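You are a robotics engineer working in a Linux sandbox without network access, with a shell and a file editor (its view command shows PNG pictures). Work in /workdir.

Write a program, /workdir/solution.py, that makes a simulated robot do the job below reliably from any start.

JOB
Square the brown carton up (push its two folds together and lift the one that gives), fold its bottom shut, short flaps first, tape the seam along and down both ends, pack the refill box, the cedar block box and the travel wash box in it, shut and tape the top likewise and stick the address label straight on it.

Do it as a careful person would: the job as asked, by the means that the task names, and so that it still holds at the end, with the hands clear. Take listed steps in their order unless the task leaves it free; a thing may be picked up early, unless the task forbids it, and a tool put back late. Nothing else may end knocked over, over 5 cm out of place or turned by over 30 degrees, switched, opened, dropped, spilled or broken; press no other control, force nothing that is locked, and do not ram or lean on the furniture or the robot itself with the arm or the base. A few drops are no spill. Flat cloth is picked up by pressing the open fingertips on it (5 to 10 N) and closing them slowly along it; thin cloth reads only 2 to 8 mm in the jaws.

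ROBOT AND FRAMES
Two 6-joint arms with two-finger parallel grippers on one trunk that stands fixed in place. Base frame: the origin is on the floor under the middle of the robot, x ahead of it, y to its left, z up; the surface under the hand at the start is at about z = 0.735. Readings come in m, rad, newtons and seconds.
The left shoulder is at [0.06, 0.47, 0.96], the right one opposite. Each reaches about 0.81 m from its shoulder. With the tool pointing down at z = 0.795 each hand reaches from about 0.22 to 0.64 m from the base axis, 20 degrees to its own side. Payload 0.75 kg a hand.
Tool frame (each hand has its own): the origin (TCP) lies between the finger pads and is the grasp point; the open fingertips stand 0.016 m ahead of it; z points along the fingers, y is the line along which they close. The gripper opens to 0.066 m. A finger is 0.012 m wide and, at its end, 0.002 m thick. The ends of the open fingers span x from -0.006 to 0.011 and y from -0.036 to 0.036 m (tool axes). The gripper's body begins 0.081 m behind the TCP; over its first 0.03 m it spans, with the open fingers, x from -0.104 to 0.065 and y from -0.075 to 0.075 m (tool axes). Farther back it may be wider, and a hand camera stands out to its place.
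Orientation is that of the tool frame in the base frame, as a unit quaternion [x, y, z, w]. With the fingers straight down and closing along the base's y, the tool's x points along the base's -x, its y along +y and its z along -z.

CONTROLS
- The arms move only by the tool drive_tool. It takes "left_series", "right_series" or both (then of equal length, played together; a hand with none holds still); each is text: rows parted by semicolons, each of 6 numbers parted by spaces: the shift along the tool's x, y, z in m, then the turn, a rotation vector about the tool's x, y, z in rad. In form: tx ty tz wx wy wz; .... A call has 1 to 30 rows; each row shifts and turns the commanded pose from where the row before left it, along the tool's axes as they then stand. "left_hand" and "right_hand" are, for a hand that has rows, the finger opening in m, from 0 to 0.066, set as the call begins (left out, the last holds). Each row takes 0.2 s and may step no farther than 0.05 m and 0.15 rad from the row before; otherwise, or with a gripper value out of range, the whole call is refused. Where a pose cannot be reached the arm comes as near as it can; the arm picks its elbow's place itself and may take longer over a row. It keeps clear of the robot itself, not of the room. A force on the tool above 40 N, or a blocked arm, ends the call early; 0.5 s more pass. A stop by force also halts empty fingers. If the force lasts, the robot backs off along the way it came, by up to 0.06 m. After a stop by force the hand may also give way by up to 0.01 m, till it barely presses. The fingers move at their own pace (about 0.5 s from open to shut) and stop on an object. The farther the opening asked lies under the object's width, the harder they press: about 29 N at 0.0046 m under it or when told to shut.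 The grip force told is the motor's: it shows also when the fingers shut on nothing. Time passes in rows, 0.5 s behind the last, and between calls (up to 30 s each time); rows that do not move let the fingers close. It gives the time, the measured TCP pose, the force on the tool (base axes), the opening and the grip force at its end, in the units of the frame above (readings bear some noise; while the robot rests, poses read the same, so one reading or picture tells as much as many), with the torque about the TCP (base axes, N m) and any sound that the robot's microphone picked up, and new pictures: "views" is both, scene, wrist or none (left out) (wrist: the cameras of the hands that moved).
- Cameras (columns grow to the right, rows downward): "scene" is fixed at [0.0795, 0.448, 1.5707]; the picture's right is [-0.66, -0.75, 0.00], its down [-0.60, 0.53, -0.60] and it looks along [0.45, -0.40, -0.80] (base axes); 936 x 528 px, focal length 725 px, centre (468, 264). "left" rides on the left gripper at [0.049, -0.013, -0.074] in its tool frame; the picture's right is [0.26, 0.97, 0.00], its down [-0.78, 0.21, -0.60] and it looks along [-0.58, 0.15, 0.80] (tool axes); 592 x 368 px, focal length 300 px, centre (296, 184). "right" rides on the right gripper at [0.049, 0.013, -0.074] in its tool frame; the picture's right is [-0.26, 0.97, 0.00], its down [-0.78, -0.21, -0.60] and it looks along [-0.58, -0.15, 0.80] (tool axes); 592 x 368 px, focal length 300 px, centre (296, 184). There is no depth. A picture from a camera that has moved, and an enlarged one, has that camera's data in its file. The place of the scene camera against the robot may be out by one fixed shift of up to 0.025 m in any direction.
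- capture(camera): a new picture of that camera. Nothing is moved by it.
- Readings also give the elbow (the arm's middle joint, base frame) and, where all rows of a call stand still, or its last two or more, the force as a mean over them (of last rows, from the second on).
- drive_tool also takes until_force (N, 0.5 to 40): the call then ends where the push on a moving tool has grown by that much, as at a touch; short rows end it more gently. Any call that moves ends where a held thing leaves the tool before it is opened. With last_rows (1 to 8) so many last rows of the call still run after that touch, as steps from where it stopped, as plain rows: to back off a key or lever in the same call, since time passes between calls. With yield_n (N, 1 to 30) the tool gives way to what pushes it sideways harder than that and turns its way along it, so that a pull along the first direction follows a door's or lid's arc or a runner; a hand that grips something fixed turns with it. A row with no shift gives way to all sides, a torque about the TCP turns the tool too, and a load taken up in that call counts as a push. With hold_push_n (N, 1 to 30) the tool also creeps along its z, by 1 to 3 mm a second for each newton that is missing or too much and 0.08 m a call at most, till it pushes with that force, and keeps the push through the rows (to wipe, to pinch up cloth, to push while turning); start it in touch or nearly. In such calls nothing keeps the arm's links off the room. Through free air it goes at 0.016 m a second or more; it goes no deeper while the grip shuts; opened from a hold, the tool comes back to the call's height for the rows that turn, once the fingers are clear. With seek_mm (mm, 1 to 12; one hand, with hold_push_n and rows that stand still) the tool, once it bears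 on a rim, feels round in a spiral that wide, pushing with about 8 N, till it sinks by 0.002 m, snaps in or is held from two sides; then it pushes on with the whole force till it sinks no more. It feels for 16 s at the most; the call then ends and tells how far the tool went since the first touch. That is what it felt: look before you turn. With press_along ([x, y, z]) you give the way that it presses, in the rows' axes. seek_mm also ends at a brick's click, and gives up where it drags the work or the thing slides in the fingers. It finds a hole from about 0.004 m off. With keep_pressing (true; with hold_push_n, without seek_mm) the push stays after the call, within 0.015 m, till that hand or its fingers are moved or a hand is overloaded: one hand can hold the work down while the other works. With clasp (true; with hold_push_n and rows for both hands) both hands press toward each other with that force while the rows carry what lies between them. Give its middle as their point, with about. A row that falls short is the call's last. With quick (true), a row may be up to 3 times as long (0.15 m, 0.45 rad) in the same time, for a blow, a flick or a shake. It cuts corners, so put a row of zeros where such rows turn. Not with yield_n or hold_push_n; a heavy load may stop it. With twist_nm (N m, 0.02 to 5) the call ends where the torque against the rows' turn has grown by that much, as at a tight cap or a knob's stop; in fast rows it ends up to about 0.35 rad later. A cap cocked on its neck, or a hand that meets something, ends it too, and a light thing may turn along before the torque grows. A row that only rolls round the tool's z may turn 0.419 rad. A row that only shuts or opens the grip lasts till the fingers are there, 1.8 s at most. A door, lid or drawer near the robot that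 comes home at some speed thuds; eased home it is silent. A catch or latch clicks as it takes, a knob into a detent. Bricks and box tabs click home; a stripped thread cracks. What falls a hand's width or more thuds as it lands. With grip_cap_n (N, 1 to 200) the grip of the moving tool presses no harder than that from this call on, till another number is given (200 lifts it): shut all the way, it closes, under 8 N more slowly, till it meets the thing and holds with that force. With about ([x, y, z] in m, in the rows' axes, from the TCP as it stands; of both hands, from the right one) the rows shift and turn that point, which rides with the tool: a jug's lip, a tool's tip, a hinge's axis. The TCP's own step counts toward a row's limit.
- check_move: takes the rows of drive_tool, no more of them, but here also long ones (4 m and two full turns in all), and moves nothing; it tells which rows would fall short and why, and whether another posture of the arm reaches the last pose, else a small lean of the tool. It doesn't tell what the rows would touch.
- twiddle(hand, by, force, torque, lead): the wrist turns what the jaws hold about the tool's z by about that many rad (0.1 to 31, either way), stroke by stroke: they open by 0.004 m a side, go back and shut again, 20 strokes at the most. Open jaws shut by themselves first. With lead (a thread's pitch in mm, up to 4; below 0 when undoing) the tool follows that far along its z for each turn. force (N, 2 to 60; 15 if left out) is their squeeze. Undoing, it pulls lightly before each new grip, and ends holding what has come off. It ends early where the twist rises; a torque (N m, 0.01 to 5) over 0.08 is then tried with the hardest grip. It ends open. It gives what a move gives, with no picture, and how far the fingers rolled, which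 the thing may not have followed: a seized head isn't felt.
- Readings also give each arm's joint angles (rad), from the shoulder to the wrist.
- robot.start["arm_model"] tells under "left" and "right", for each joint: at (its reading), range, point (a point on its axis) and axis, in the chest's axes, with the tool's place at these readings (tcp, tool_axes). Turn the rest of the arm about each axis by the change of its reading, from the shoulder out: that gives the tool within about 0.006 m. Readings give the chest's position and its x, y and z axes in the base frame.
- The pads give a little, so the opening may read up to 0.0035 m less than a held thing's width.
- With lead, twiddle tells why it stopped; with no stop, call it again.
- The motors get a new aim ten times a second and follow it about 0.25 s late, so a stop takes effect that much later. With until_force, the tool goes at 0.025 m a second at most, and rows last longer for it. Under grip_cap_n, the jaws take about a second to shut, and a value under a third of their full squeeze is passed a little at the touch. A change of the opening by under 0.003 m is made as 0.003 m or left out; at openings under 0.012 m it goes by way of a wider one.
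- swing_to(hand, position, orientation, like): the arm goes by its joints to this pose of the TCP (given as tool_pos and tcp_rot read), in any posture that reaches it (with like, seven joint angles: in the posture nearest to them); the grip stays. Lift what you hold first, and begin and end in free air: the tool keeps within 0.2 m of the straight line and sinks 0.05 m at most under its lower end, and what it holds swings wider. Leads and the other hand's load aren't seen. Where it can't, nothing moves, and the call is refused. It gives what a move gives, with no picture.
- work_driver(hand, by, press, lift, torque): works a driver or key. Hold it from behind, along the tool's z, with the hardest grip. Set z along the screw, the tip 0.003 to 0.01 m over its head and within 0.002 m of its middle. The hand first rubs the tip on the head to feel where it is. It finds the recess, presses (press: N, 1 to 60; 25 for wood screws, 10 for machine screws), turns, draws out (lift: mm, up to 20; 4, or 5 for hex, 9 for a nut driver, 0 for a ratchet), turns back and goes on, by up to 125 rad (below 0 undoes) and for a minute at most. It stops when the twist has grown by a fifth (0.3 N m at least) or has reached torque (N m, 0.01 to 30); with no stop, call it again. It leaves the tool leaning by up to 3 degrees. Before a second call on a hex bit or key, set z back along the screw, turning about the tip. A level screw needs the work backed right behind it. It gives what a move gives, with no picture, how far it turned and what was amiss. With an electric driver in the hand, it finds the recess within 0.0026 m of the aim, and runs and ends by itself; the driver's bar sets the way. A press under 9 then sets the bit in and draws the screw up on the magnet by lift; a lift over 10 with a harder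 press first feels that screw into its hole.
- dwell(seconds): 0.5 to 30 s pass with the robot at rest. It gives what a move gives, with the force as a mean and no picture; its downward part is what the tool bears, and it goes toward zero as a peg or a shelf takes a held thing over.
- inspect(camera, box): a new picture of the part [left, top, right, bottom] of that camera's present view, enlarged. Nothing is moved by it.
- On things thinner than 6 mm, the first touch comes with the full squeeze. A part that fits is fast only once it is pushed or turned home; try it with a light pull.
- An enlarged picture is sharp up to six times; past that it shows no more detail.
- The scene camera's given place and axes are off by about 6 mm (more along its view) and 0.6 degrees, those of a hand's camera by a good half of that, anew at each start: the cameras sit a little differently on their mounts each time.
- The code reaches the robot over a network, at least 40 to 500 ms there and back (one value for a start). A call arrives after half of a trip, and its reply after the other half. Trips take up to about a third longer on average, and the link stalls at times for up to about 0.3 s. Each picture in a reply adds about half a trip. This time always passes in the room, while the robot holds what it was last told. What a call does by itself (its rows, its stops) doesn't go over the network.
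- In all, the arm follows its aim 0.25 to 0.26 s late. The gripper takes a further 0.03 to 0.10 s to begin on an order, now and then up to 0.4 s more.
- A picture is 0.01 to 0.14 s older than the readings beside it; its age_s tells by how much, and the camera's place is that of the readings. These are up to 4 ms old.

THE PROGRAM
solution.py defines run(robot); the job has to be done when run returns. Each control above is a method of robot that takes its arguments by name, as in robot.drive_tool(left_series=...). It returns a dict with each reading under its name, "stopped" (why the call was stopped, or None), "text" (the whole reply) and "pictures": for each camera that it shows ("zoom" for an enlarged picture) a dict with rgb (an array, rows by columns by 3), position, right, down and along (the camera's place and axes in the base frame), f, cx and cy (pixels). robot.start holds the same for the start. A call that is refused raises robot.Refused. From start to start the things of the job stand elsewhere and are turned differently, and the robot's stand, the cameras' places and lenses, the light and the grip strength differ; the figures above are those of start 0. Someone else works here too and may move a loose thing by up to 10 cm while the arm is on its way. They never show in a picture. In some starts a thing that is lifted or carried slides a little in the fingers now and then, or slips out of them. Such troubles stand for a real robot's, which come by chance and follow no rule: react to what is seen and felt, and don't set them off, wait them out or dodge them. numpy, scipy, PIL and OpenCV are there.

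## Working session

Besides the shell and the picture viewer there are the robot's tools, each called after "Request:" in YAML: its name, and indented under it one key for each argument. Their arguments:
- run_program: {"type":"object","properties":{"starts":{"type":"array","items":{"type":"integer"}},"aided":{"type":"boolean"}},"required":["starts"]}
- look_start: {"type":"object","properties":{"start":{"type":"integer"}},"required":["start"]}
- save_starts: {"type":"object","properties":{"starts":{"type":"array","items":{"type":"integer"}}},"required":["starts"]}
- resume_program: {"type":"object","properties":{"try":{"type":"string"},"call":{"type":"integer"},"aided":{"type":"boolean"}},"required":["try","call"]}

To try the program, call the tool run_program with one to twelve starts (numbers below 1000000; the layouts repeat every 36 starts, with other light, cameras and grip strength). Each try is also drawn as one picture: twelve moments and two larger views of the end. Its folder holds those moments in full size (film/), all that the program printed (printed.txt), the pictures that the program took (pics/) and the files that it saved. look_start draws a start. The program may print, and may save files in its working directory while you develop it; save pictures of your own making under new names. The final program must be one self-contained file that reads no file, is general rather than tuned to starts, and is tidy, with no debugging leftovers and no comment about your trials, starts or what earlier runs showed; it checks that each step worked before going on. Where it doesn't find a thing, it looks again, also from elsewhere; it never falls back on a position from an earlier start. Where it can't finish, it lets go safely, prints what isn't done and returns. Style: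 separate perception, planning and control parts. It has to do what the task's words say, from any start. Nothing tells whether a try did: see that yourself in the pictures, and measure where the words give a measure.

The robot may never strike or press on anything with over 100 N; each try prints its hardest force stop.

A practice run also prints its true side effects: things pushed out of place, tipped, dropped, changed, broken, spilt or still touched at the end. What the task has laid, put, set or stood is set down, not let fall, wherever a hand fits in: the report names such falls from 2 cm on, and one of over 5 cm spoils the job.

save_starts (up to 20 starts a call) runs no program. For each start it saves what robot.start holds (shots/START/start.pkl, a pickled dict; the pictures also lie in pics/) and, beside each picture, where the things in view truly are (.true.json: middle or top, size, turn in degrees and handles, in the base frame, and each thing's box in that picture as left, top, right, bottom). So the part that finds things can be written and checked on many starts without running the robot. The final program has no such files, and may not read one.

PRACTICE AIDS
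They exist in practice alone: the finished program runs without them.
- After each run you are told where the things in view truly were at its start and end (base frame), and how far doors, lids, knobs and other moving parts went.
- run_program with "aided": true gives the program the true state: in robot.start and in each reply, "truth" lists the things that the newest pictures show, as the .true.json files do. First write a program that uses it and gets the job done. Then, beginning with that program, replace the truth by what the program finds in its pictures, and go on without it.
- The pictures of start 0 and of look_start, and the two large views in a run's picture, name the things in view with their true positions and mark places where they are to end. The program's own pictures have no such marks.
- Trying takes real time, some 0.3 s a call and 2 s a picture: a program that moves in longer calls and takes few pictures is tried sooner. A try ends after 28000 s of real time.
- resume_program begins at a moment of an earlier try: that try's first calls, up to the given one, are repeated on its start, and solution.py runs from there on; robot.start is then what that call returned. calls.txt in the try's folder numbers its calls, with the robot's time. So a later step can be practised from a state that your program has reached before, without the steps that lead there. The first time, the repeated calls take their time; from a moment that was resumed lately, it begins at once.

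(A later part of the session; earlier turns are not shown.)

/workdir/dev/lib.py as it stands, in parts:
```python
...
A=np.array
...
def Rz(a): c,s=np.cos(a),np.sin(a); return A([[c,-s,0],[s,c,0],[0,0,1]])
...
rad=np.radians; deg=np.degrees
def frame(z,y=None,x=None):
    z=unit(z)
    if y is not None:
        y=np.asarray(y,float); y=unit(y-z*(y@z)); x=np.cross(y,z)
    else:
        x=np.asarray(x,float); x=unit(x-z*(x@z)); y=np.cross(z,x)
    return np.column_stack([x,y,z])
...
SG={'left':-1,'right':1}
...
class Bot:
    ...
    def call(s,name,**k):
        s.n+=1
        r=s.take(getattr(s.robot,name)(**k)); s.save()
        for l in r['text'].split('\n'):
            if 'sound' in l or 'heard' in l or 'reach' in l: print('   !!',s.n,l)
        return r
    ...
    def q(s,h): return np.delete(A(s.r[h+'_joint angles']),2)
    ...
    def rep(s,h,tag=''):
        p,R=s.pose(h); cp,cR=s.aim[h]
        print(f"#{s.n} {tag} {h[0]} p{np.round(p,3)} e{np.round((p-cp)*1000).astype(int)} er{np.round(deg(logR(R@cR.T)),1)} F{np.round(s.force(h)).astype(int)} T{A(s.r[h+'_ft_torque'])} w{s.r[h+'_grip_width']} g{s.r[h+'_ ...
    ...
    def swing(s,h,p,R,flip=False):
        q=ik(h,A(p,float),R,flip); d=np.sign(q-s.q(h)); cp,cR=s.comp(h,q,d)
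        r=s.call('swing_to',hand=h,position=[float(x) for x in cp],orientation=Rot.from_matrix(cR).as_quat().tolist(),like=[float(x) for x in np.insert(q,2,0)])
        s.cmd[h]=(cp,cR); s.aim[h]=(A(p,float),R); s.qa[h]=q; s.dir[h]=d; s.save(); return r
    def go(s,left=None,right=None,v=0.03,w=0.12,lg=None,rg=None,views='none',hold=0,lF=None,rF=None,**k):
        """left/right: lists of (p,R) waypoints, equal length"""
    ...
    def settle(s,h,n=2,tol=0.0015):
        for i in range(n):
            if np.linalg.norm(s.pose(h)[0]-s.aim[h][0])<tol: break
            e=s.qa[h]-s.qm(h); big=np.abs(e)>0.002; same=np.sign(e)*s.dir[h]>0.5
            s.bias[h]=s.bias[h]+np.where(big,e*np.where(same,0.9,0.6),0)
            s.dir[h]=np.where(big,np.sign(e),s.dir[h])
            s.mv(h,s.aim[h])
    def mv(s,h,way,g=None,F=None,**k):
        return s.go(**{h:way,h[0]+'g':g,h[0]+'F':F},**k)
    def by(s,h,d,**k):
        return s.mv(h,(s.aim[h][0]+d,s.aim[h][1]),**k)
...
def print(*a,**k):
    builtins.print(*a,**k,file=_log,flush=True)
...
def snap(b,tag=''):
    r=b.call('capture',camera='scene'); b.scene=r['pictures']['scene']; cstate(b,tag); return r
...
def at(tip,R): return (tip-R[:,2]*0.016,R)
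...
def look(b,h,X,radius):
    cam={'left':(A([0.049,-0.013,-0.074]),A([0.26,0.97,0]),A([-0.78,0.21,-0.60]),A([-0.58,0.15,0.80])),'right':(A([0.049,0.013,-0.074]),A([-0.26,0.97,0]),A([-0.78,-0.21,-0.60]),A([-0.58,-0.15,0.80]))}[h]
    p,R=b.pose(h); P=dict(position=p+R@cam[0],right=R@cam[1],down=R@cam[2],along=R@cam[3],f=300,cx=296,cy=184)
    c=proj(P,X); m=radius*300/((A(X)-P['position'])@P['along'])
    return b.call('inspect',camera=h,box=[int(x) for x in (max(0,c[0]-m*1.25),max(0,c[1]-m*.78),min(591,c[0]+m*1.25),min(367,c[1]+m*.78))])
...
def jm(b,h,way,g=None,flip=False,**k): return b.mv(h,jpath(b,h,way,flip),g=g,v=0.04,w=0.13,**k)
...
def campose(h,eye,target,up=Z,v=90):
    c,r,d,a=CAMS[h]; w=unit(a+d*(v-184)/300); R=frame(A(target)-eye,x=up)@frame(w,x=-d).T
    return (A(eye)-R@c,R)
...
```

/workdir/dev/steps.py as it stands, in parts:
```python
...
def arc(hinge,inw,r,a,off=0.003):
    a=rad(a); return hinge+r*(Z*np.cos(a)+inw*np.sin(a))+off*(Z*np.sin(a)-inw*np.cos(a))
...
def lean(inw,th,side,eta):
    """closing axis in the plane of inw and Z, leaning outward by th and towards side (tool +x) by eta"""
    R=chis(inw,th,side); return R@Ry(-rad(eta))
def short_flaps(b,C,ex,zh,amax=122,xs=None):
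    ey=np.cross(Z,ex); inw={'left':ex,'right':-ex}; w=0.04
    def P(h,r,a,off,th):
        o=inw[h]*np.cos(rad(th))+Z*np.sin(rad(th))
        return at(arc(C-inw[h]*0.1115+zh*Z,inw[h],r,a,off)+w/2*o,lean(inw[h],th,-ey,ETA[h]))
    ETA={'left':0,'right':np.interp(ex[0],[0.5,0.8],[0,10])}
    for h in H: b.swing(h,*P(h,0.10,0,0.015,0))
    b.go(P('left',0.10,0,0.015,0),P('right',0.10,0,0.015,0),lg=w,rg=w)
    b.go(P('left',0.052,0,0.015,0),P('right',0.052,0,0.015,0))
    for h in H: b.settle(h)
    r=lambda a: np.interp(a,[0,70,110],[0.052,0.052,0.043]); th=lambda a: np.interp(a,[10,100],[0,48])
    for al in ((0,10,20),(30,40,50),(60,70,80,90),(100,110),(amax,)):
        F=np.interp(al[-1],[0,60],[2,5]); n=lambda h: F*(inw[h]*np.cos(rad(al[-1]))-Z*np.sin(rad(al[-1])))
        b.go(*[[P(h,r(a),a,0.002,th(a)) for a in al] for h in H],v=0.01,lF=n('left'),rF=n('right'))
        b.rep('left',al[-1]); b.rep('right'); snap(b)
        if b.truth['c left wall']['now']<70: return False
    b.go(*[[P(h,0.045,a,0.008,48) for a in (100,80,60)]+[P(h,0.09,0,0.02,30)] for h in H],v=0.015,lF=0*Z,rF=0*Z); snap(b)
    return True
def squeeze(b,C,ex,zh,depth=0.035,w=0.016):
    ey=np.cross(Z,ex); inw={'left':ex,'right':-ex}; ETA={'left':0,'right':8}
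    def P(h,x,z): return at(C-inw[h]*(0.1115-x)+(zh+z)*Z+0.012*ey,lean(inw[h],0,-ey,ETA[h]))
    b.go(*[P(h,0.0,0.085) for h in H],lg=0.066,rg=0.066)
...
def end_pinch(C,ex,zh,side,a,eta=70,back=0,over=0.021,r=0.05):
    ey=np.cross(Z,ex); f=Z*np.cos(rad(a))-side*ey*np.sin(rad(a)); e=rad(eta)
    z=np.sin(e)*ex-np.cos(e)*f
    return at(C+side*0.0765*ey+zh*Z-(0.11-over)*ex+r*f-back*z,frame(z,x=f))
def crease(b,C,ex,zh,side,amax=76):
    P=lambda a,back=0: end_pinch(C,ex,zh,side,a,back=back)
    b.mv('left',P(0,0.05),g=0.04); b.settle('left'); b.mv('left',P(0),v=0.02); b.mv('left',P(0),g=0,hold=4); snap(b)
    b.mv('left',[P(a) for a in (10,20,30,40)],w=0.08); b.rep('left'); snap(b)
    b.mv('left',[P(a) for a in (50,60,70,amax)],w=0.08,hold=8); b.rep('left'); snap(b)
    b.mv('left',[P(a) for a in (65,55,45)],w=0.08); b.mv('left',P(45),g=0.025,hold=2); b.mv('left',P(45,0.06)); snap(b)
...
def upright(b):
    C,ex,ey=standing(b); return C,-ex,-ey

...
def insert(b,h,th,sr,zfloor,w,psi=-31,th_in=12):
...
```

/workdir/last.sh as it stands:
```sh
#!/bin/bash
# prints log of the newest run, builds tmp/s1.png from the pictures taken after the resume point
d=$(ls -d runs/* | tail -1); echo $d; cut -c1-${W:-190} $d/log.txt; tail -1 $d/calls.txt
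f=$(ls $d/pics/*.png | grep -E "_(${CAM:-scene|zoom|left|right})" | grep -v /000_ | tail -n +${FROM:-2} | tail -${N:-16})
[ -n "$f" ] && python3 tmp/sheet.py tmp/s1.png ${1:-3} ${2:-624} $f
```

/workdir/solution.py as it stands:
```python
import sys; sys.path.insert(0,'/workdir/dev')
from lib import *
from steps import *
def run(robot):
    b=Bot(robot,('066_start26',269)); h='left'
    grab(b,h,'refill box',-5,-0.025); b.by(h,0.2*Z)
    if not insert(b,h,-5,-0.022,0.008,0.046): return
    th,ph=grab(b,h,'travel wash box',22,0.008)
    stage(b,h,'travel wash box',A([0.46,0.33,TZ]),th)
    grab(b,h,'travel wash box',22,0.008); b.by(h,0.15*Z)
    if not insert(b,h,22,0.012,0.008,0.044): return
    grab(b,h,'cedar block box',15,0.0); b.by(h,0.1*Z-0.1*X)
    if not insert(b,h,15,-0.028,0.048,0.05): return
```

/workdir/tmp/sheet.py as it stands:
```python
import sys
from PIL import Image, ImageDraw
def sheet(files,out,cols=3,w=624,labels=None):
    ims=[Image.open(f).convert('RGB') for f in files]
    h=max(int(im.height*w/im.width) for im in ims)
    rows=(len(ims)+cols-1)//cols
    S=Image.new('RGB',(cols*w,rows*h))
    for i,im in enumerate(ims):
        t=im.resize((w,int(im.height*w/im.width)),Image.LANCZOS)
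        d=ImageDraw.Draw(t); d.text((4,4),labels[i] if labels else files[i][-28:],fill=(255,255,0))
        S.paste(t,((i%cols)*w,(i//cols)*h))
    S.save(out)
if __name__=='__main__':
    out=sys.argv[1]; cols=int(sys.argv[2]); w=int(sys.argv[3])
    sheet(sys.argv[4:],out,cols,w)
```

View /workdir/tmp/s1.png

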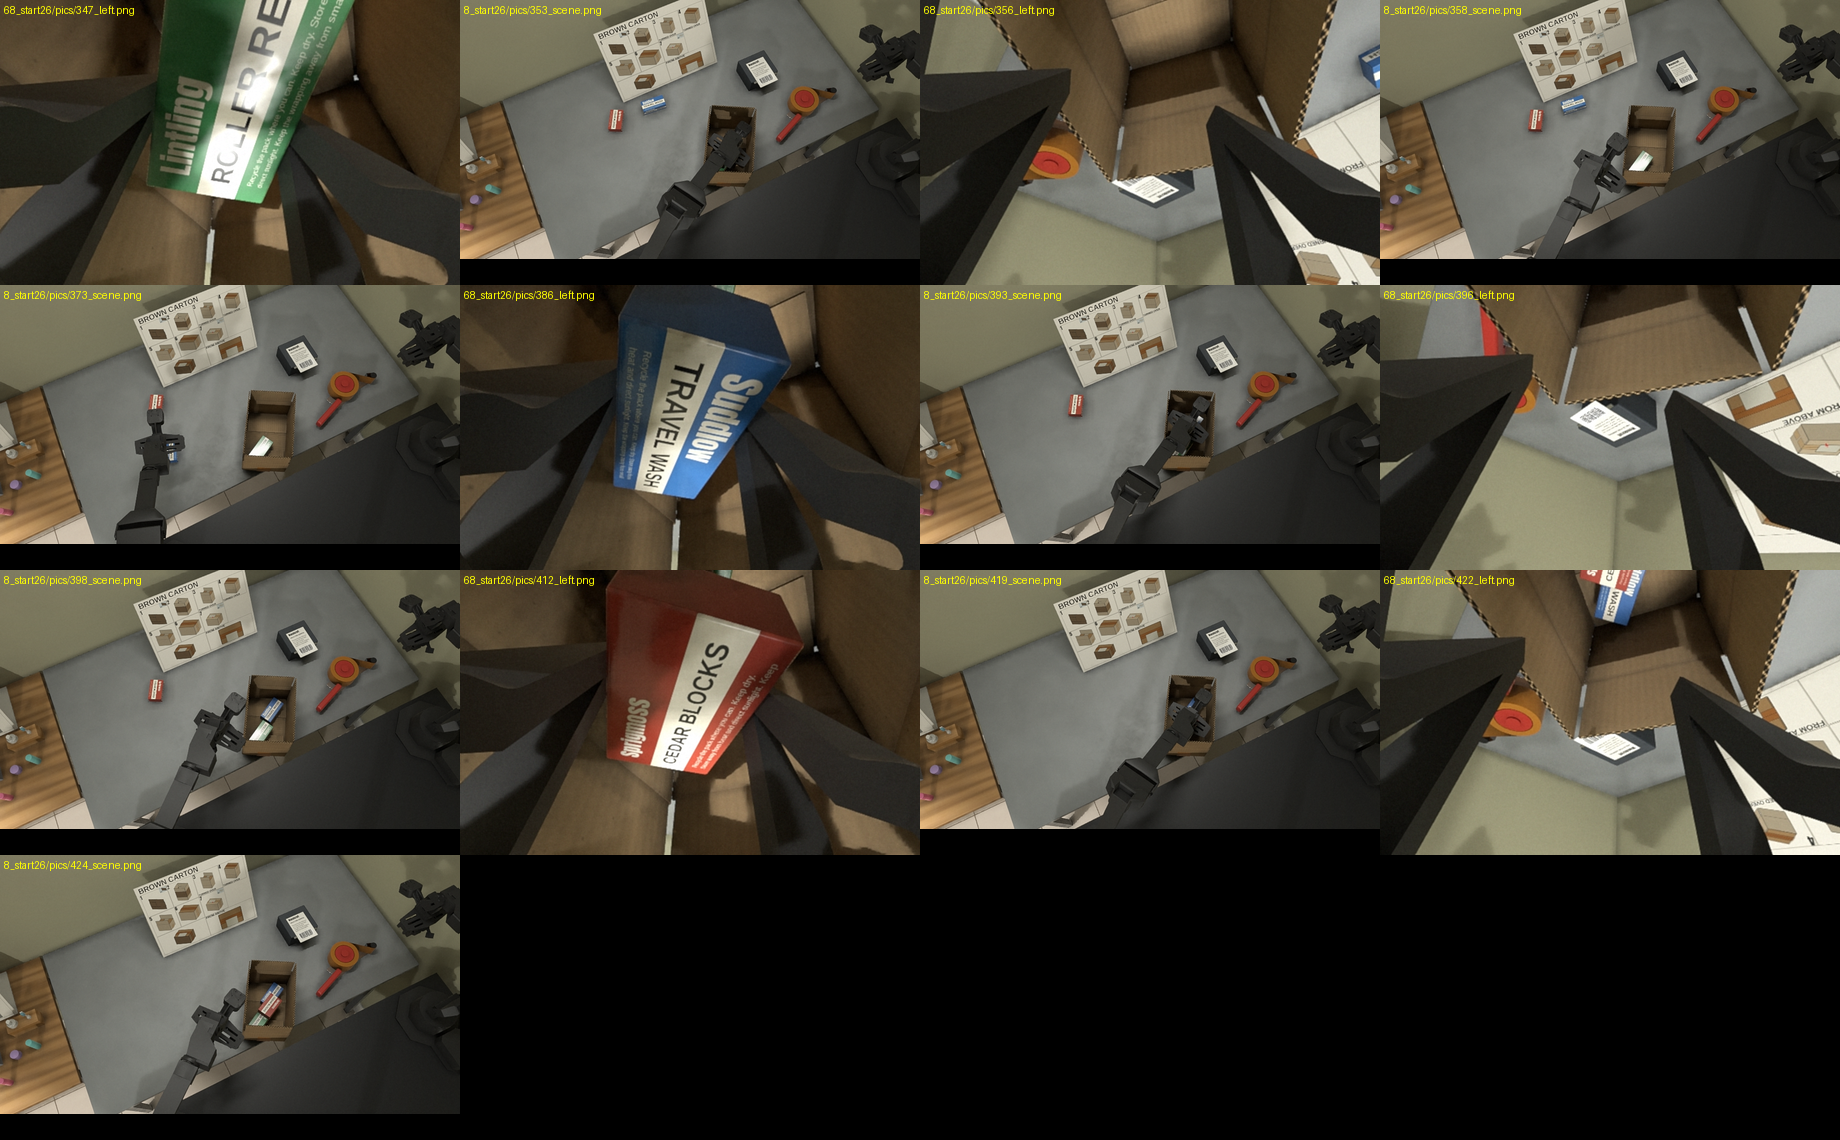

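```bash
cd /workdir
ls runs | tr '\n' ' '; for r in 033 039 041 042 050 051 053 054; do echo "--- $r"; cat runs/${r}_*/solution.py | tail -n +4; done
```

```text
002_start1 004_start5 005_start2 005_start4 006_start12 007_start26 008_start26 008_start3 009_start26 010_start26 011_start26 012_start26 013_start26 014_start26 015_start26 016_start26 017_start26 018_start26 019_start26 020_start26 021_start26 022_start26 023_start26 024_start26 025_start26 026_start26 027_start26 028_start26 029_start26 030_start26 031_start26 032_start26 033_start26 034_start26 035_start26 036_start26 037_start26 038_start26 039_start26 040_start26 041_start26 042_start26 043_start26 044_start26 045_start26 046_start26 047_start26 048_start26 049_start26 050_start26 051_start26 052_start26 053_start26 054_start26 055_start26 056_start26 057_start26 058_start26 059_start26 060_start26 061_start26 062_start26 063_start26 064_start26 065_start26 066_start26 067_start26 068_start26 --- 033
def run(robot):
    b=Bot(robot,('028_start26',58))
    C,ex,ey=standing(b)
    if not short_flaps(b,C,ex,0.2025): return
    C,ex,ey=standing(b)
    long_flaps(b,C,ex,0.2065)
--- 039
def run(robot):
    b=Bot(robot,('038_start26',83))
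    C,ex,ey=standing(b)
    b.go(*[b.aim[h] for h in H],lg=0.016,rg=0.016,hold=4); b.call('dwell',seconds=1.5); snap(b)
    b.go(*[b.aim[h] for h in H],lg=0.066,rg=0.066,hold=2)
    b.go(*[(b.aim[h][0]+0.115*Z,b.aim[h][1]) for h in H],v=0.02); snap(b)
    C,ex,ey=standing(b)
    long_flaps(b,C,ex,0.2065)
--- 041
def run(robot):
    b=Bot(robot,('039_start26',89)); zh=0.2065
    C,ex,ey=standing(b)
    b.mv('right',(A([0.36,-0.30,1.08]),b.aim['right'][1]))
    b.by('left',-0.06*ex+0.08*Z)
    p,R=end_pinch(C,ex,zh,-1,0,back=0.07)
    jm(b,'left',[(p+0.14*Z,R),(p,R)])
    crease(b,C,ex,zh,-1)
    C,ex,ey=standing(b)
    jm(b,'left',end_pinch(C,ex,zh,1,0,back=0.07))
    crease(b,C,ex,zh,1)
    C,ex,ey=standing(b); b.x['carton']=(C,ex)
    b.by('left',0.05*Z,g=0.066)
    R=lambda eta: frame(np.sin(rad(eta))*ex-np.cos(rad(eta))*Z,x=ex)
    b.mv('left',[at(C+(zh+0.09)*Z-0.12*ex,R(45)),at(C+(zh+0.07)*Z-0.02*ex,R(35))]); b.settle('left')
    b.mv('left',at(C+(zh+0.02)*Z-0.02*ex,R(35)),v=0.015,F=-6*Z); snap(b)
    b.mv('left',at(C+(zh+0.007)*Z-0.02*ex,R(35)),v=0.01,F=-16*Z); b.rep('left'); snap(b)
--- 042
def run(robot):
    b=Bot(robot,('041_start26',129)); zt=0.2095
    C,ex,ey=standing(b); u=-ex
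    g=b.truth['red tape gun']; c=A(g['centre']); gx=Rz(rad(g['yaw']))@X; gy=np.cross(Z,gx); th=35
    z=-Z*np.cos(rad(th))+gx*np.sin(rad(th)); R=frame(z,x=gx); p=c-0.058*gx-0.017*gy+0.008*z
    print('left',b.pose('left')[0],'grip',p)
    jm(b,'right',(p+0.2*Z,R)); snap(b)
    b.mv('right',(p+0.09*Z,R)); b.settle('right'); snap(b)
    b.mv('right',(p,R),g=0.055,v=0.02); b.settle('right')
    b.mv('right',(p,R),g=0.0,hold=5); b.x['pick']=(p,R)
    b.pay['right']=(5.0,R.T@(c+0.01*gx-p),np.zeros(3))
    b.mv('right',[(p+0.04*Z,R),(p+0.3*Z-0.05*Y,R)],v=0.02,hold=5,views='scene'); b.rep('right'); gstate(b); gun_in_tool(b); snap(b)
--- 050
def run(robot):
    b=Bot(robot,('044_start26',146)); zt=0.2095
    C,ex,ey=standing(b); u=-ex; B=A([u,ey,Z])
    G=lambda s,z,g: gpose(b,C+s*ex+(zt+z)*Z,u,g)
    def rp(tag='',see=False):
        if see: b.zoom(C+0.1*ex+(zt+0.1)*Z,0.25)
        r=rollerpos(b)-C; print(b.n,tag,'w',b.r['right_grip_width'],'est',np.round(A([r@ex,r@ey,r[2]-zt])*1000).astype(int),'P',np.round(B@push(b,'right'),1),'F',np.round(-B@b.force('right')),gtrue(b,C,ex,zt) if see else '')
    g=32; s=0.125
    b.mv('right',G(0.14,-0.045,g),v=0.01,w=0.08); rp('free',True)
    b.mv('right',G(s,-0.045,g),v=0.005,F=4*u); rp()
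    for i in range(10):
        s-=0.004; r=b.mv('right',G(s,-0.045,g),v=0.005); rp(f's{s:.3f}')
        if 'heard: rip' in r['text']: break
    s-=0.005; b.mv('right',G(s,-0.045,g),v=0.005); rp('more',True)
    for z in (-0.02,-0.005,0.0,0.005,0.01,0.015,0.02,0.025,0.03,0.035):
        b.mv('right',G(s,z,g),v=0.005); rp(f'z{z}',z in (0.0,0.015,0.025,0.035))
--- 051
def run(robot):
    b=Bot(robot,('050_start26',170)); zt=0.2095
    C,ex,ey=standing(b); u=-ex; B=A([u,ey,Z])
    G=lambda s,z,g: gpose(b,C+s*ex+(zt+z)*Z,u,g)
    def rp(tag='',see=False):
        if see: b.zoom(C+(zt+0.06)*Z,0.27)
        r=rollerpos(b)-C; print(b.n,tag,'w',b.r['right_grip_width'],'est',np.round(A([r@ex,r@ey,r[2]-zt])*1000).astype(int),'P',np.round(B@push(b,'right'),1),'F',np.round(-B@b.force('right')),gtrue(b,C,ex,zt) if see else '')
    g=25; s=0.085; z=0.028
    b.mv('right',G(s,z,g),v=0.005,w=0.05,F=0*u); rp('',True)
    for i in range(12):
        z-=0.004; b.mv('right',G(s,z,g),v=0.005); rp(f'z{z:.3f}')
        if push(b,'right')[2]<-7: break
    rp('',True)
    def roll(s,g,see=False):
        nonlocal z
        b.mv('right',G(s,z,g),v=0.008,w=0.05,F=2*u); rp(f's{s} z{z:.3f} g{g}',see); z+=np.clip((-7-push(b,'right')[2])*0.0006,-0.004,0.004)
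    roll(0.065,18); roll(0.045,10,True)
    b.by('left',0.03*Z-0.03*ex,F=0*Z,v=0.015); snap(b)
    jm(b,'left',[side_hold(C,ex,zt+0.04,-0.05,0.09),side_hold(C,ex,zt+0.02)]); b.settle('left')
    b.mv('left',side_hold(C,ex,zt+0.004),v=0.01); b.mv('left',side_hold(C,ex,zt+0.004),F=-15*Z,hold=2); b.rep('left'); snap(b)
    for s,g in ((0.02,0),(-0.005,-10),(-0.03,-20),(-0.055,-30),(-0.08,-38)): roll(s,g,g in(-10,-38))
    for s in np.arange(-0.09,-0.131,-0.008):
        b.mv('right',G(s,z,-40),v=0.008,w=0.05); rp(f's{s:.3f}',True)
--- 053
def run(robot):
    b=Bot(robot,('051_start26',200)); zt=0.2095
    C,ex,ey=standing(b); u=-ex; B=A([u,ey,Z])
    G=lambda s,z,g: gpose(b,C+s*ex+(zt+z)*Z,u,g)
    def rp(tag='',see=False):
        if see: b.zoom(C+(zt+0.0)*Z-0.05*ex,0.25)
        r=rollerpos(b)-C; print(b.n,tag,'w',b.r['right_grip_width'],'est',np.round(A([r@ex,r@ey,r[2]-zt])*1000).astype(int),'P',np.round(B@push(b,'right'),1),'F',np.round(-B@b.force('right')),gtrue(b,C,ex,zt) if see else '')
    for s in (-0.07,-0.085,-0.10,-0.112):
        b.mv('right',G(s,-0.005,-33),v=0.006,w=0.05); rp(f'{s}',True)
    b.mv('right',G(-0.115,-0.012,-48),v=0.006,w=0.05,F=0*u); rp('down',True)
    for s in (-0.09,-0.08,-0.07,-0.06):
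        b.mv('right',G(s,-0.008,-52),v=0.006,w=0.05); rp(f'{s}',s<-0.085 or s>-0.065)
    for z in (-0.02,-0.035,-0.05):
        b.mv('right',G(s,z,-55),v=0.006,w=0.05); rp(f'{z}',z<-0.04)
    for s,g in ((-0.12,-48),(-0.14,-40),(-0.16,-32),(-0.18,-25)):
        b.mv('right',G(s,z,g),v=0.01,w=0.05); rp(f'{s}',s in(-0.14,-0.18))
    b.mv('right',[G(-0.18,0.04,-10),G(0.05,0.06,10)],v=0.02); snap(b)
    b.by('left',0.03*Z+0.03*ey,F=0*Z); b.zoom(C+zt*Z-0.1*ex,0.1)
--- 054
def run(robot):
    b=Bot(robot,('053_start26',230)); zt=0.2095
    C,ex,ey=standing(b); u=-ex; B=A([u,ey,Z])
    b.by('left',0.1*Y+0.05*Z)
    p,R=b.x['pick']; p=p-0.02*Y
    jm(b,'right',[(p+0.33*Z-0.04*Y,R)]); b.mv('right',[(p+0.09*Z-0.02*Y,R),(p+0.05*Z,R)],v=0.02); b.settle('right')
    b.pay['right']=(2.0,)+b.pay['right'][1:]
    b.mv('right',(p,R),v=0.008); b.rep('right'); snap(b); print(b.truth['red tape gun'])
    b.pay['right']=(0,np.zeros(3),np.zeros(3))
    b.mv('right',(p,R),g=0.055,hold=3); b.mv('right',[(p+0.06*Z-0.01*Y,R),(p+0.3*Z-0.04*Y,R)]); snap(b); print(b.truth['red tape gun'])
    jm(b,'right',campose('right',C+0.23*ex-0.06*ey+0.3*Z,C+0.113*ex+0.16*Z,up=Z-ex*0.2+ey*0.6),g=0.066); b.call('capture',camera='right')
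```

```bash
cd /workdir && python3 - <<'E'
s=open('dev/steps.py').read()
s=s.replace("    for h in H: b.swing(h,*P(h,0.10,0,0.015,0))\n","    for h in H: jm(b,h,P(h,0.15,0,0.015,0))\n")
s+='''
def long_flaps(b,C,ex,zh,get):
    b.mv('right',(A([0.36,-0.30,1.08]),b.aim['right'][1]))
    b.by('left',-0.06*ex+0.08*Z)
    p,R=end_pinch(C,ex,zh,-1,0,back=0.07)
    jm(b,'left',[(p+0.14*Z,R),(p,R)])
    crease(b,C,ex,zh,-1)
    C,ex,ey=get(b)
    jm(b,'left',end_pinch(C,ex,zh,1,0,back=0.07))
    crease(b,C,ex,zh,1)
    C,ex,ey=get(b); b.x['carton']=(C,ex)
    b.by('left',0.05*Z,g=0.066)
    R=lambda eta: frame(np.sin(rad(eta))*ex-np.cos(rad(eta))*Z,x=ex)
    b.mv('left',[at(C+(zh+0.09)*Z-0.12*ex,R(45)),at(C+(zh+0.07)*Z-0.02*ex,R(35))]); b.settle('left')
    b.mv('left',at(C+(zh+0.02)*Z-0.02*ex,R(35)),v=0.015,F=-6*Z); snap(b)
    b.mv('left',at(C+(zh+0.007)*Z-0.02*ex,R(35)),v=0.01,F=-16*Z); b.rep('left'); snap(b)
'''
open('dev/steps.py','w').write(s)
E
cat > solution.py <<'E'
import sys; sys.path.insert(0,'/workdir/dev')
from lib import *
from steps import *
def run(robot):
    b=Bot(robot,('068_start26',357))
    C,ex,ey=upright(b); print(b.q('right'),b.q('left'))
    short_flaps(b,C,ex,0.1295)
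    C,ex,ey=upright(b)
    squeeze(b,C,ex,0.1295)
    C,ex,ey=upright(b)
    long_flaps(b,C,ex,0.1335,upright)
E
python3 dev/dry.py 068_start26 357
```

```text
Traceback (most recent call last):
  File "/workdir/dev/dry.py", line 44, in <module>
    runpy.run_path('/workdir/solution.py')['run'](Dry(sys.argv[1:])); sys.stdout.write('dry ok\n')
    ~~~~~~~~~~~~~~~~~~~~~~~~~~~~~~~~~~~~~~~~~~~~~^^^^^^^^^^^^^^^^^^^
  File "/workdir/solution.py", line 7, in run
    short_flaps(b,C,ex,0.1295)
    ~~~~~~~~~~~^^^^^^^^^^^^^^^
  File "/workdir/dev/steps.py", line 69, in short_flaps
    b.go(*[[P(h,r(a),a,0.002,th(a)) for a in al] for h in H],v=0.01,lF=n('left'),rF=n('right'))
    ~~~~^^^^^^^^^^^^^^^^^^^^^^^^^^^^^^^^^^^^^^^^^^^^^^^^^^^^^^^^^^^^^^^^^^^^^^^^^^^^^^^^^^^^^^^
  File "/workdir/dev/lib.py", line 136, in go
    if (q<QLO).any() or (q>QHI).any() or np.abs(q-q0).max()>0.6: raise ValueError(f'limit {h} {p} {q} {q0}')
                                                                 ^^^^^^^^^^^^^^^^^^^^^^^^^^^^^^^^^^^^^^^^^^^
ValueError: limit left [0.2925 0.0289 0.8918] [ 1.2623  0.3267  1.9146 -1.0441  0.5321  3.1059] [ 1.2337  0.3242  1.8359 -0.7611  0.5819  2.81  ]
```

```bash
cd /workdir && python3 - <<'E'
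s=open('dev/steps.py').read()
s=s.replace("lean(inw[h],th,-ey,ETA[h]))\n    ETA","lean(inw[h],th,-ey*SG[h],ETA[h]))\n    ETA")
s=s.replace("lean(inw[h],0,-ey,ETA[h]))","lean(inw[h],0,-ey*SG[h],ETA[h]))")
open('dev/steps.py','w').write(s)
E
python3 dev/dry.py 068_start26 357
```

```text
dry ok
```

Request:
resume_program:
  try: "068_start26"
  call: 357
  aided: true

```text
start 26: the program crashed; ended at 629 s after 65 calls; force stops 0; side effects: none; picture: runs/069_start26/film.png
truly, at the start (base frame, m): brown carton middle [0.435, 0.12, 0.737], turned -90.0 degrees; refill box middle [0.344, 0.383, 0.755], turned -164.0 degrees; brown carton inside top [0.375, 0.12, 0.813], turned -90.0 degrees; cedar block box middle [0.652, 0.31, 0.75], turned 152.0 degrees; travel wash box middle [0.649, 0.154, 0.752], turned -96.0 degrees; address label middle [0.565, -0.275, 0.81], turned -90.0 degrees; brown carton back bottom flap middle [0.331, -0.03, 0.746], turned to 0.0 degrees (shut 90.0, open 0.0); brown carton back wall middle [0.435, -0.03, 0.746], turned to 178.0 degrees (shut 90.0, open 0.0); brown carton front bottom flap middle [0.331, 0.12, 0.737], turned to 0.0 degrees (shut 90.0, open 0.0); brown carton left bottom flap middle [0.335, 0.155, 0.743], turned to 0.0 degrees (shut 90.0, open 0.0); brown carton back top flap middle [0.539, -0.03, 0.746], turned to 0.0 degrees (shut 90.0, open 0.0); brown carton left wall middle [0.435, 0.155, 0.743], turned to 2.0 degrees (shut 90.0, open 0.0); red tape gun middle [0.383, -0.316, 0.764], turned -70.0 degrees; brown carton left top flap middle [0.535, 0.155, 0.743], turned to 0.0 degrees (shut 90.0, open 0.0); brown carton front top flap middle [0.539, 0.12, 0.737], turned to 0.0 degrees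 (shut 90.0, open 0.0); label feeder middle [0.591, -0.275, 0.772], turned -90.0 degrees
truly, at the end (base frame, m): brown carton middle [0.307, -0.077, 0.802], turned 147.0 degrees; refill box middle [0.318, 0.03, 0.763], turned 117.0 degrees; cedar block box middle [0.342, -0.022, 0.795], turned 115.0 degrees; travel wash box middle [0.381, -0.057, 0.76], turned -64.0 degrees; address label middle [0.565, -0.275, 0.81], turned -90.0 degrees; brown carton back top flap middle [0.376, 0.04, 0.903], turned to 27.1 degrees (shut 90.0, open 0.0); brown carton right top flap middle [0.285, 0.03, 0.864], turned to 91.3 degrees (shut 90.0, open 0.0); brown carton front top flap middle [0.318, -0.06, 0.9], turned to 34.3 degrees (shut 90.0, open 0.0); brown carton left top flap middle [0.407, -0.053, 0.864], turned to 90.9 degrees (shut 90.0, open 0.0); brown carton back wall middle [0.385, 0.055, 0.804], turned to 92.6 degrees (shut 90.0, open 0.0); brown carton right wall middle [0.253, 0.05, 0.803], turned to 87.4 degrees (shut 90.0, open 0.0); brown carton left wall middle [0.44, -0.072, 0.803], turned to 87.4 degrees (shut 90.0, open 0.0); brown carton left bottom flap middle [0.407, -0.052, 0.741], turned to 89.7 degrees (shut 90.0, open 0.0); red tape gun middle [0.377, -0.341, 0.764], turned -69.0 degrees; label feeder middle [0.591, -0.275, 0.772], turned -90.0 degrees
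truly, parts that move: brown carton back bottom flap turns from 90 (shut) to 0 (open) degrees: 0 at the start, 0 to 89.5 on the way, 89.5 at the end; brown carton back wall turns from 90 (shut) to 0 (open) degrees: 178 at the start, 92.5 to 178 on the way, 92.6 at the end; brown carton front bottom flap turns from 90 (shut) to 0 (open) degrees: 0 at the start, 0 to 90.2 on the way, 90 at the end; brown carton left bottom flap turns from 90 (shut) to 0 (open) degrees: 0 at the start, 0 to 89.9 on the way, 89.7 at the end; brown carton back top flap turns from 90 (shut) to 0 (open) degrees: 0 at the start, -0.5 to 55.9 on the way, 27.1 at the end; brown carton left wall turns from 90 (shut) to 0 (open) degrees: 2 at the start, 2 to 87.5 on the way, 87.4 at the end; brown carton left top flap turns from 90 (shut) to 0 (open) degrees: 0 at the start, 0 to 159.9 on the way, 90.9 at the end; brown carton front top flap turns from 90 (shut) to 0 (open) degrees: 0 at the start, -1.9 to 68.5 on the way, 34.3 at the end
Traceback (most recent call last):
  File "solution.py", line 11, in run
    long_flaps(b,C,ex,0.1335,upright)
    ~~~~~~~~~~^^^^^^^^^^^^^^^^^^^^^^^
  File "/workdir/dev/steps.py", line 203, in long_flaps
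    b.mv('left',[at(C+(zh+0.09)*Z-0.12*ex,R(45)),at(C+(zh+0.07)*Z-0.02*ex,R(35))]); b.settle('left')
                                                                                    ~~~~~~~~^^^^^^^^
  File "/workdir/dev/lib.py", line 169, in settle
    s.mv(h,s.aim[h])
    ~~~~^^^^^^^^^^^^
  File "/workdir/dev/lib.py", line 171, in mv
    return s.go(**{h:way,h[0]+'g':g,h[0]+'F':F},**k)
           ~~~~^^^^^^^^^^^^^^^^^^^^^^^^^^^^^^^^^^^^^
  File "/workdir/dev/lib.py", line 150, in go
    r=s.call('drive_tool',views=views if a+30>=N else 'none',**kw)
  File "/workdir/dev/lib.py", line 96, in call
    r=s.take(getattr(s.robot,name)(**k)); s.save()
             ~~~~~~~~~~~~~~~~~~~~~^^^^^
Refused: row 1 steps farther than a row can; nothing moved
```

```bash
cd /workdir && ./last.sh 4 460
```

```text
runs/069_start26
[ 0.056 -0.38   2.002  0.021  1.529  0.059] [ 0.852 -0.145  1.943  0.075  1.084 -0.269]
#366 20 l p[0.281 0.038 0.932] e[3 0 0] er[0.5 0.5 0.4] F[ 0 -3  4] T[ 0.16  0.16 -0.03] w0.041 g2 
#366  r p[ 0.414 -0.053  0.933] e[ 7 -7  2] er[-0.7 -0.8 -0.6] F[-1 -8 -2] T[-0.02 -0.12 -0.04] w0.0411 g3 
  #367  C[0.303, -0.071, 0.802] y147.0 t89 bbf=89.4 bw=92.6 fbf=90.1 ftf=0.6 lbf=89.8 ltf=15.8 lw=87.4 rtf=24.4 rw=87.4
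#368 50 l p[0.296 0.033 0.92 ] e[ 3  4 -1] er[0.8 0.8 0.8] F[ 1 -2  3] T[ 0.17  0.11 -0.03] w0.0408 g2 
#368  r p[ 0.396 -0.04   0.922] e[ 3 -3  0] er[-0.8 -0.4 -0.1] F[-1 -5  4] T[-0.1  -0.13 -0.07] w0.0406 g1 
  #369  C[0.304, -0.07, 0.804] y147.0 t90 bbf=89.4 bw=92.6 fbf=90.1 ftf=0.6 lbf=89.8 ltf=52.9 lw=87.4 rtf=54.1 rw=87.4
#370 90 l p[0.296 0.03  0.892] e[3 1 0] er[0.  0.3 1. ] F[ 1 -2  5] T[0.08 0.   0.04] w0.0396 g0 
#370  r p[ 0.392 -0.038  0.891] e[ 0 -1 -1] er[-0.5  0.3  0. ] F[-7 -6  5] T[-0.32 -0.01 -0.1 ] w0.0396 g0 
  #371  C[0.303, -0.071, 0.803] y147.0 t90 bbf=89.4 bw=92.6 fbf=90.1 lbf=89.8 ltf=96.1 lw=87.4 rtf=93.0 rw=87.4
#372 110 l p[0.29  0.034 0.879] e[5 0 1] er[-0.2 -0.5  0.6] F[ 3 -2 10] T[ 0.26  0.25 -0.02] w0.0386 g0 
#372  r p[ 0.397 -0.038  0.881] e[-3  3  4] er[ 0.1 -0.2 -0. ] F[-8 -3  7] T[-0.33 -0.08 -0.11] w0.0387 g0 
  #373  C[0.303, -0.071, 0.802] y147.0 t89 bbf=89.4 bw=92.6 fbf=90.1 ftf=-1.2 lbf=89.8 ltf=108.8 lw=87.4 rtf=107.7 rw=87.4
#374 122 l p[0.291 0.035 0.879] e[ 9  0 10] er[-0.7 -1.2  1. ] F[ 1  3 19] T[ 0.51  0.67 -0.29] w0.0376 g0 
#374  r p[ 0.398 -0.038  0.881] e[-5  6 12] er[0.6 0.1 0.4] F[-8 -2 13] T[-0.73 -0.1  -0.33] w0.0376 g0 
  #375  C[0.304, -0.071, 0.803] y147.0 t90 bbf=89.4 bw=92.6 fbf=90.1 ftf=-1.9 lbf=89.8 ltf=108.3 lw=87.4 rtf=106.8 rw=87.4
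  #377  C[0.303, -0.071, 0.802] y147.0 t89 bbf=89.5 bw=92.6 fbf=90.1 ftf=-1.4 lbf=89.8 ltf=59.9 lw=87.4 rtf=59.1 rw=87.4
  #382  C[0.304, -0.07, 0.804] y147.0 t91 bbf=89.5 bw=92.6 fbf=90.1 ftf=-1.4 lbf=89.7 ltf=128.8 lw=87.4 rtf=128.3 rw=87.4
STOP stopped in row 3 (right hand): the held thing left the tool; the commanded pose is now the measured one
#383 0.016 l p[0.26  0.062 0.848] e[0 0 0] er[-0.1  0.6  0.5] F[-1  1  3] T[ 0.01 -0.1   0.05] w0.0169 g3 STOP
#383  r p[ 0.442 -0.058  0.844] e[0 0 0] er[ 0.1 -0.2 -0.5] F[0 0 0] T[ 0.05  0.01 -0.02] w0.0169 g3 STOP
  #385  C[0.304, -0.072, 0.802] y147.0 t89 bbf=89.5 bw=92.6 fbf=90.0 ftf=1.1 lbf=89.7 ltf=159.9 lw=87.4 rbf=89.7 rtf=159.0 rw=87.4
  #388  C[0.303, -0.072, 0.802] y147.0 t90 bbf=89.5 bw=92.6 fbf=90.0 ftf=1.1 lbf=89.7 ltf=91.1 lw=87.4 rtf=91.5 rw=87.4
  #396  C[0.303, -0.072, 0.802] y147.0 t90 bbf=89.5 bw=92.6 fbf=90.0 ftf=0.4 lbf=89.7 ltf=91.0 lw=87.4 rbf=89.7 rtf=91.5 rw=87.4
#397  l p[0.234 0.014 0.915] e[ 1 -2  4] er[ 0.1 -0.5  0.2] F[-1  0  4] T[ 0.23 -0.32  0.13] w0.003 g25 
  #398  C[0.301, -0.072, 0.804] y146.0 t90 bbf=89.5 bw=92.6 ftf=35.4 lbf=89.7 ltf=91.0 lw=87.4 rtf=91.4 rw=87.4
   !! 399 left hand out of reach, approached as far as the arm can: row 11 (row 11: the arm would meet the robot's body; short by 0.002 m and 0.052 rad)
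#399  l p[0.245 0.029 0.889] e[ 3 -3  7] er[ 4.8 -3.6  0.5] F[-1  0  5] T[ 0.21 -0.14  0.18] w0.0026 g25 
  #400  C[0.302, -0.073, 0.803] y147.0 t90 bbf=89.5 bw=92.6 ftf=68.5 lbf=89.7 ltf=91.0 lw=87.4 rtf=91.4 rw=87.4
  #404  C[0.303, -0.073, 0.802] y148.0 t90 bbf=89.5 bw=92.6 fbf=90.0 ftf=34.5 lbf=89.7 ltf=91.0 lw=87.4 rtf=91.4 rw=87.4
  #411  C[0.303, -0.073, 0.802] y148.0 t90 bbf=89.5 btf=-0.5 bw=92.6 fbf=90.0 ftf=34.5 lbf=89.7 ltf=91.0 lw=87.4 rtf=91.4 rw=87.4
#412  l p[0.283 0.083 0.914] e[8 0 3] er[-2.2 -1.1 -1.3] F[-1  5  3] T[-0.16  0.31 -0.17] w0.0032 g25 
  #413  C[0.303, -0.081, 0.802] y145.0 t88 btf=33.1 bw=92.6 fbf=90.0 ftf=34.5 lbf=89.7 ltf=91.0 lw=87.4 rtf=91.4 rw=87.4
   !! 414 left hand out of reach, approached as far as the arm can: row 8 (row 8: the arm would meet the robot's body; short by 0.004 m and 0.052 rad)
#414  l p[0.28  0.073 0.896] e[15  5 14] er[-15.3   6.2  -2.8] F[-1  6  3] T[-0.15  0.33 -0.06] w0.0032 g25 
  #415  C[0.305, -0.083, 0.802] y144.0 t89 btf=55.9 bw=92.6 fbf=90.0 ftf=34.5 ltf=91.0 lw=87.4 rtf=91.4 rw=87.4
  #419  C[0.307, -0.077, 0.802] y147.0 t90 bbf=89.5 btf=27.1 bw=92.6 fbf=90.0 ftf=34.3 lbf=89.7 ltf=90.9 lw=87.4 rtf=91.3 rw=87.4
LONG ROW 0.033020851192696196 0.15750698502661167
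421 628.5 s drive_tool
```

View /workdir/tmp/s1.png

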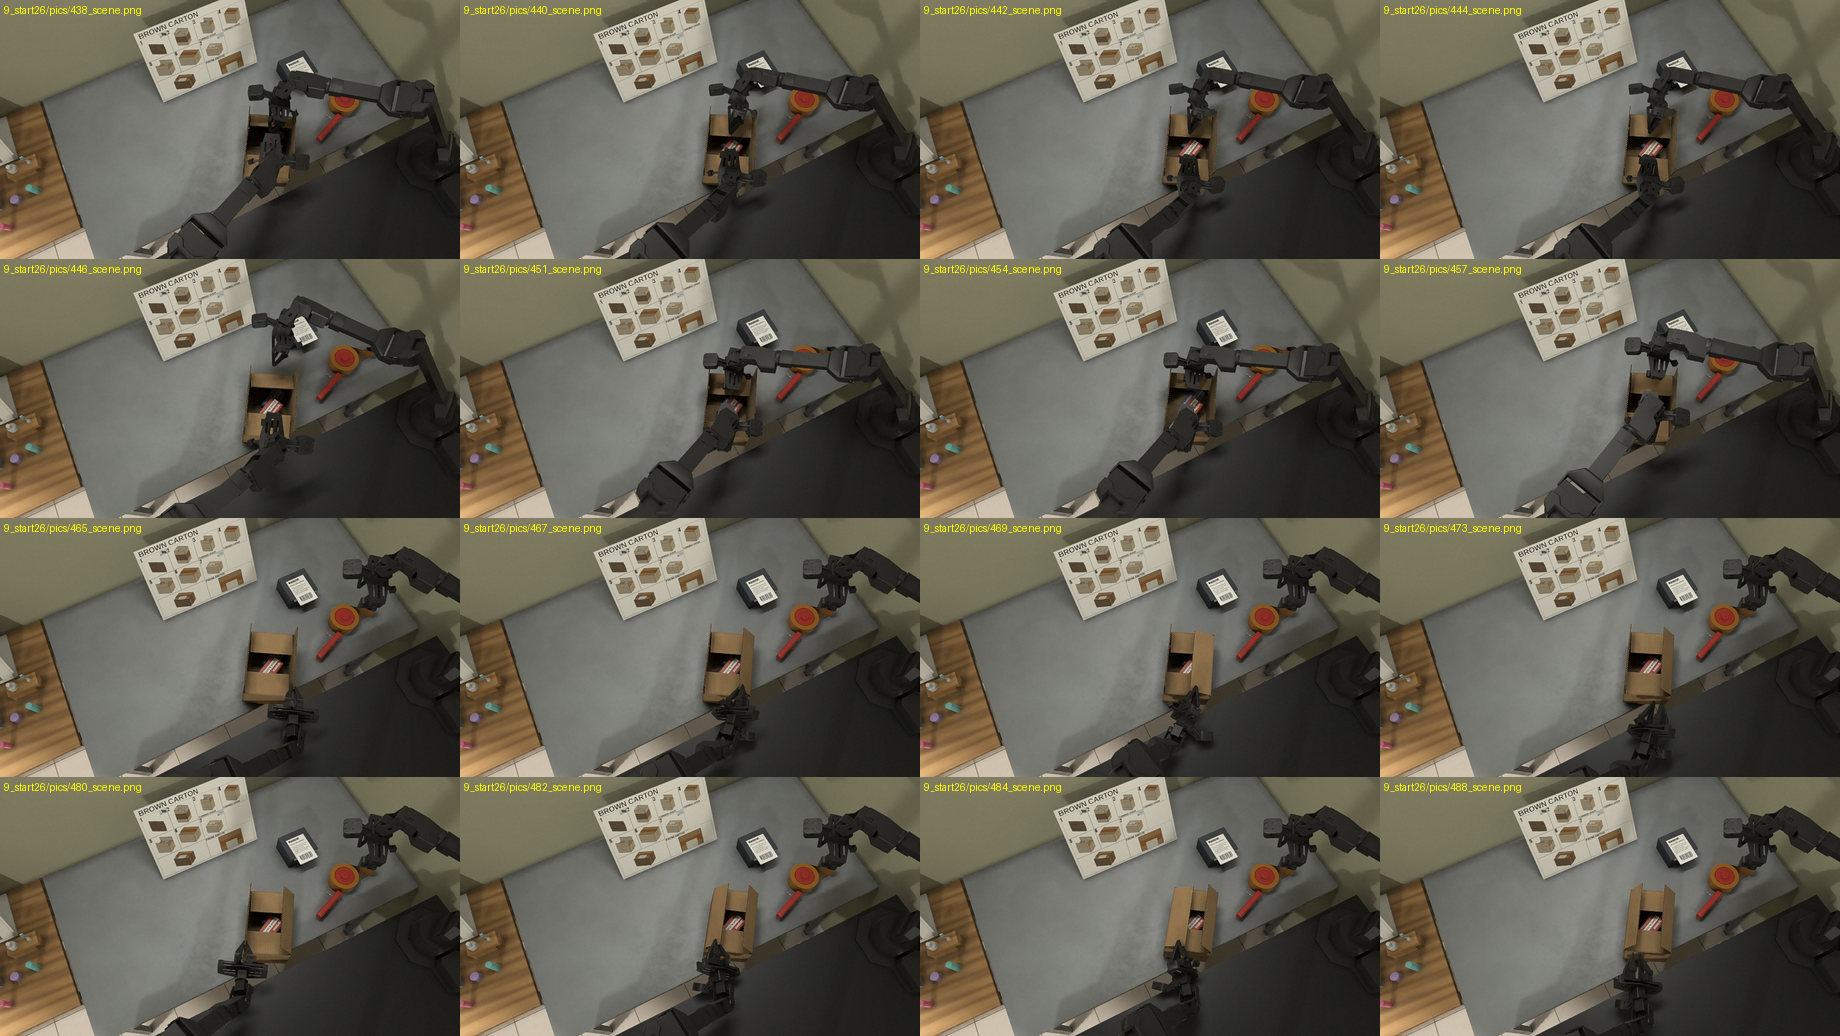

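```bash
cd /workdir
ls -la --time-style=full-iso runs/005_start2/calls.txt runs/005_start4/calls.txt runs/008_start26/calls.txt runs/008_start3/calls.txt runs/008_start26/solution.py runs/008_start3/solution.py; tail -1 runs/008_start26/calls.txt runs/008_start3/calls.txt; nproc; ls tmp/*.png | head -50; ls runs/00[2-7]*/pics | head -80
```

```text
-rw-r--r-- 1 agent agent   98 1970-01-01 00:00:00.000000000 +0000 runs/005_start2/calls.txt
-rw-r--r-- 1 agent agent   98 1970-01-01 00:00:00.000000000 +0000 runs/005_start4/calls.txt
-rw-r--r-- 1 agent agent 1165 1970-01-01 00:00:00.000000000 +0000 runs/008_start26/calls.txt
-rw-r--r-- 1 agent agent 1042 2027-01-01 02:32:55.788378008 +0000 runs/008_start26/solution.py
-rw-r--r-- 1 agent agent 1167 1970-01-01 00:00:00.000000000 +0000 runs/008_start3/calls.txt
-rw-r--r-- 1 agent agent 1042 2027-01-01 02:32:56.169607011 +0000 runs/008_start3/solution.py
2
tmp/s1.png
tmp/s2.png
tmp/s3.png
runs/002_start1/pics:
000_left.json
000_left.png
000_right.json
000_right.png
000_scene.json
000_scene.png

runs/004_start5/pics:
000_left.json
000_left.png
000_right.json
000_right.png
000_scene.json
000_scene.png
004_scene.json
004_scene.png

runs/005_start2/pics:
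000_left.json
000_left.png
000_right.json
000_right.png
000_scene.json
000_scene.png
003_scene.json
003_scene.png
004_zoom.json
004_zoom.png
005_zoom.json
005_zoom.png
006_zoom.json
006_zoom.png

runs/005_start4/pics:
000_left.json
000_left.png
000_right.json
000_right.png
000_scene.json
000_scene.png
003_scene.json
003_scene.png
004_zoom.json
004_zoom.png
005_zoom.json
005_zoom.png
006_zoom.json
006_zoom.png

runs/006_start12/pics:
000_left.json
000_left.png
000_right.json
000_right.png
000_scene.json
000_scene.png

runs/007_start26/pics:
000_left.json
000_left.png
000_right.json
000_right.png
000_scene.json
000_scene.png
008_scene.json
008_scene.png
011_scene.json
011_scene.png
013_scene.json
013_scene.png
015_scene.json
015_scene.png
017_scene.json
017_scene.png
019_scene.json
019_scene.pngtail: option used in invalid context -- 1
```

```bash
cd /workdir && cat >> dev/steps.py <<'E'
def hold_R(ex,eta=35): return frame(np.sin(rad(eta))*ex-np.cos(rad(eta))*Z,x=ex)
def capture(b,C,ex,zh):
    ey=np.cross(Z,ex); R=hold_R(ex)
    def Rp(a,r=0.048,th=None):
        th=np.interp(a,[30,85],[35,15]) if th is None else th
        return at(arc(C-0.075*ey+0.055*ex+zh*Z,ey,r,a,0.003),lean(ey,th,-ex,-12))
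    L=lambda y,z: at(C+(zh+z)*Z-0.025*ex+y*ey,R)
    b.by('left',0.05*Z,g=0.066)
    b.mv('left',[at(C+(zh+0.1)*Z-0.12*ex,hold_R(ex,45)),L(0.016,0.08)],w=0.1)
    p,Rr=Rp(10); jm(b,'right',[(p+0.12*Z,Rr),(p+0.01*Z,Rr)],g=0.0)
    for h in H: b.settle(h)
    b.go(L(0.016,0.07),Rp(25)); snap(b)
    b.go([L(0.016,0.06),L(0.016,0.048)],[Rp(42),Rp(55)],v=0.01,lF=-2*Z,rF=-3*Z+1*ey); snap(b)
    b.go([L(0.013,0.035),L(0.01,0.02)],[Rp(70),Rp(80)],v=0.01,lF=-6*Z,rF=-7*Z); snap(b)
    b.go(L(0.005,0.007),Rp(86),v=0.01,lF=-10*Z,rF=-8*Z); snap(b)
    b.go(L(0.003,0.007),(Rp(86)[0]+0.02*Z,Rp(86)[1]),v=0.01,lF=-16*Z,rF=0*Z); b.by('right',0.12*Z-0.05*ey); b.rep('left'); snap(b)
E
cat > solution.py <<'E'
import sys; sys.path.insert(0,'/workdir/dev')
from lib import *
from steps import *
def run(robot):
    b=Bot(robot,('069_start26',419))
    C,ex,ey=upright(b)
    capture(b,C,ex,0.1335)
    t=b.truth['address label']; print(t, b.truth['label feeder']); c=A(t['centre']); f=np.cross(Z,Rz(rad(t['yaw']))@X)
    for eye,tg in ((c-0.2*f+0.16*Z-0.05*Y,c-0.03*f),(c-0.09*f+0.09*Z-0.14*Y,c-0.04*f)):
        jm(b,'right',campose('right',eye,tg,v=110),g=0.066); b.call('capture',camera='right'); look(b,'right',c-0.03*f,0.07)
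E
python3 dev/dry.py 069_start26 419; python3 -c "
import pickle
T=pickle.load(open('tmp/truth0.pkl','rb'))
for k in ('address label','label feeder'): print(T[26][k])
print(T[26].keys())"
```

```text
dry ok
{'name': 'address label', 'centre': [0.565, -0.275, 0.81], 'size': [0.076, 0.114, 0.0], 'yaw': -90.0, 'tilt': 0, 'foot_top_z': [0.809, 0.811], 'box': [582, 116, 647, 178]}
{'name': 'label feeder', 'centre': [0.591, -0.275, 0.772], 'size': [0.12, 0.118, 0.075], 'yaw': -90.0, 'tilt': 0, 'foot_top_z': [0.735, 0.81], 'box': [562, 102, 647, 186]}
dict_keys(['brown carton', 'refill box', 'brown carton inside', 'cedar block box', 'travel wash box', 'address label', 'brown carton back bottom flap', 'brown carton back wall', 'brown carton front bottom flap', 'brown carton left bottom flap', 'brown carton back top flap', 'brown carton left wall', 'red tape gun', 'brown carton left top flap', 'brown carton front top flap', 'label feeder'])
```

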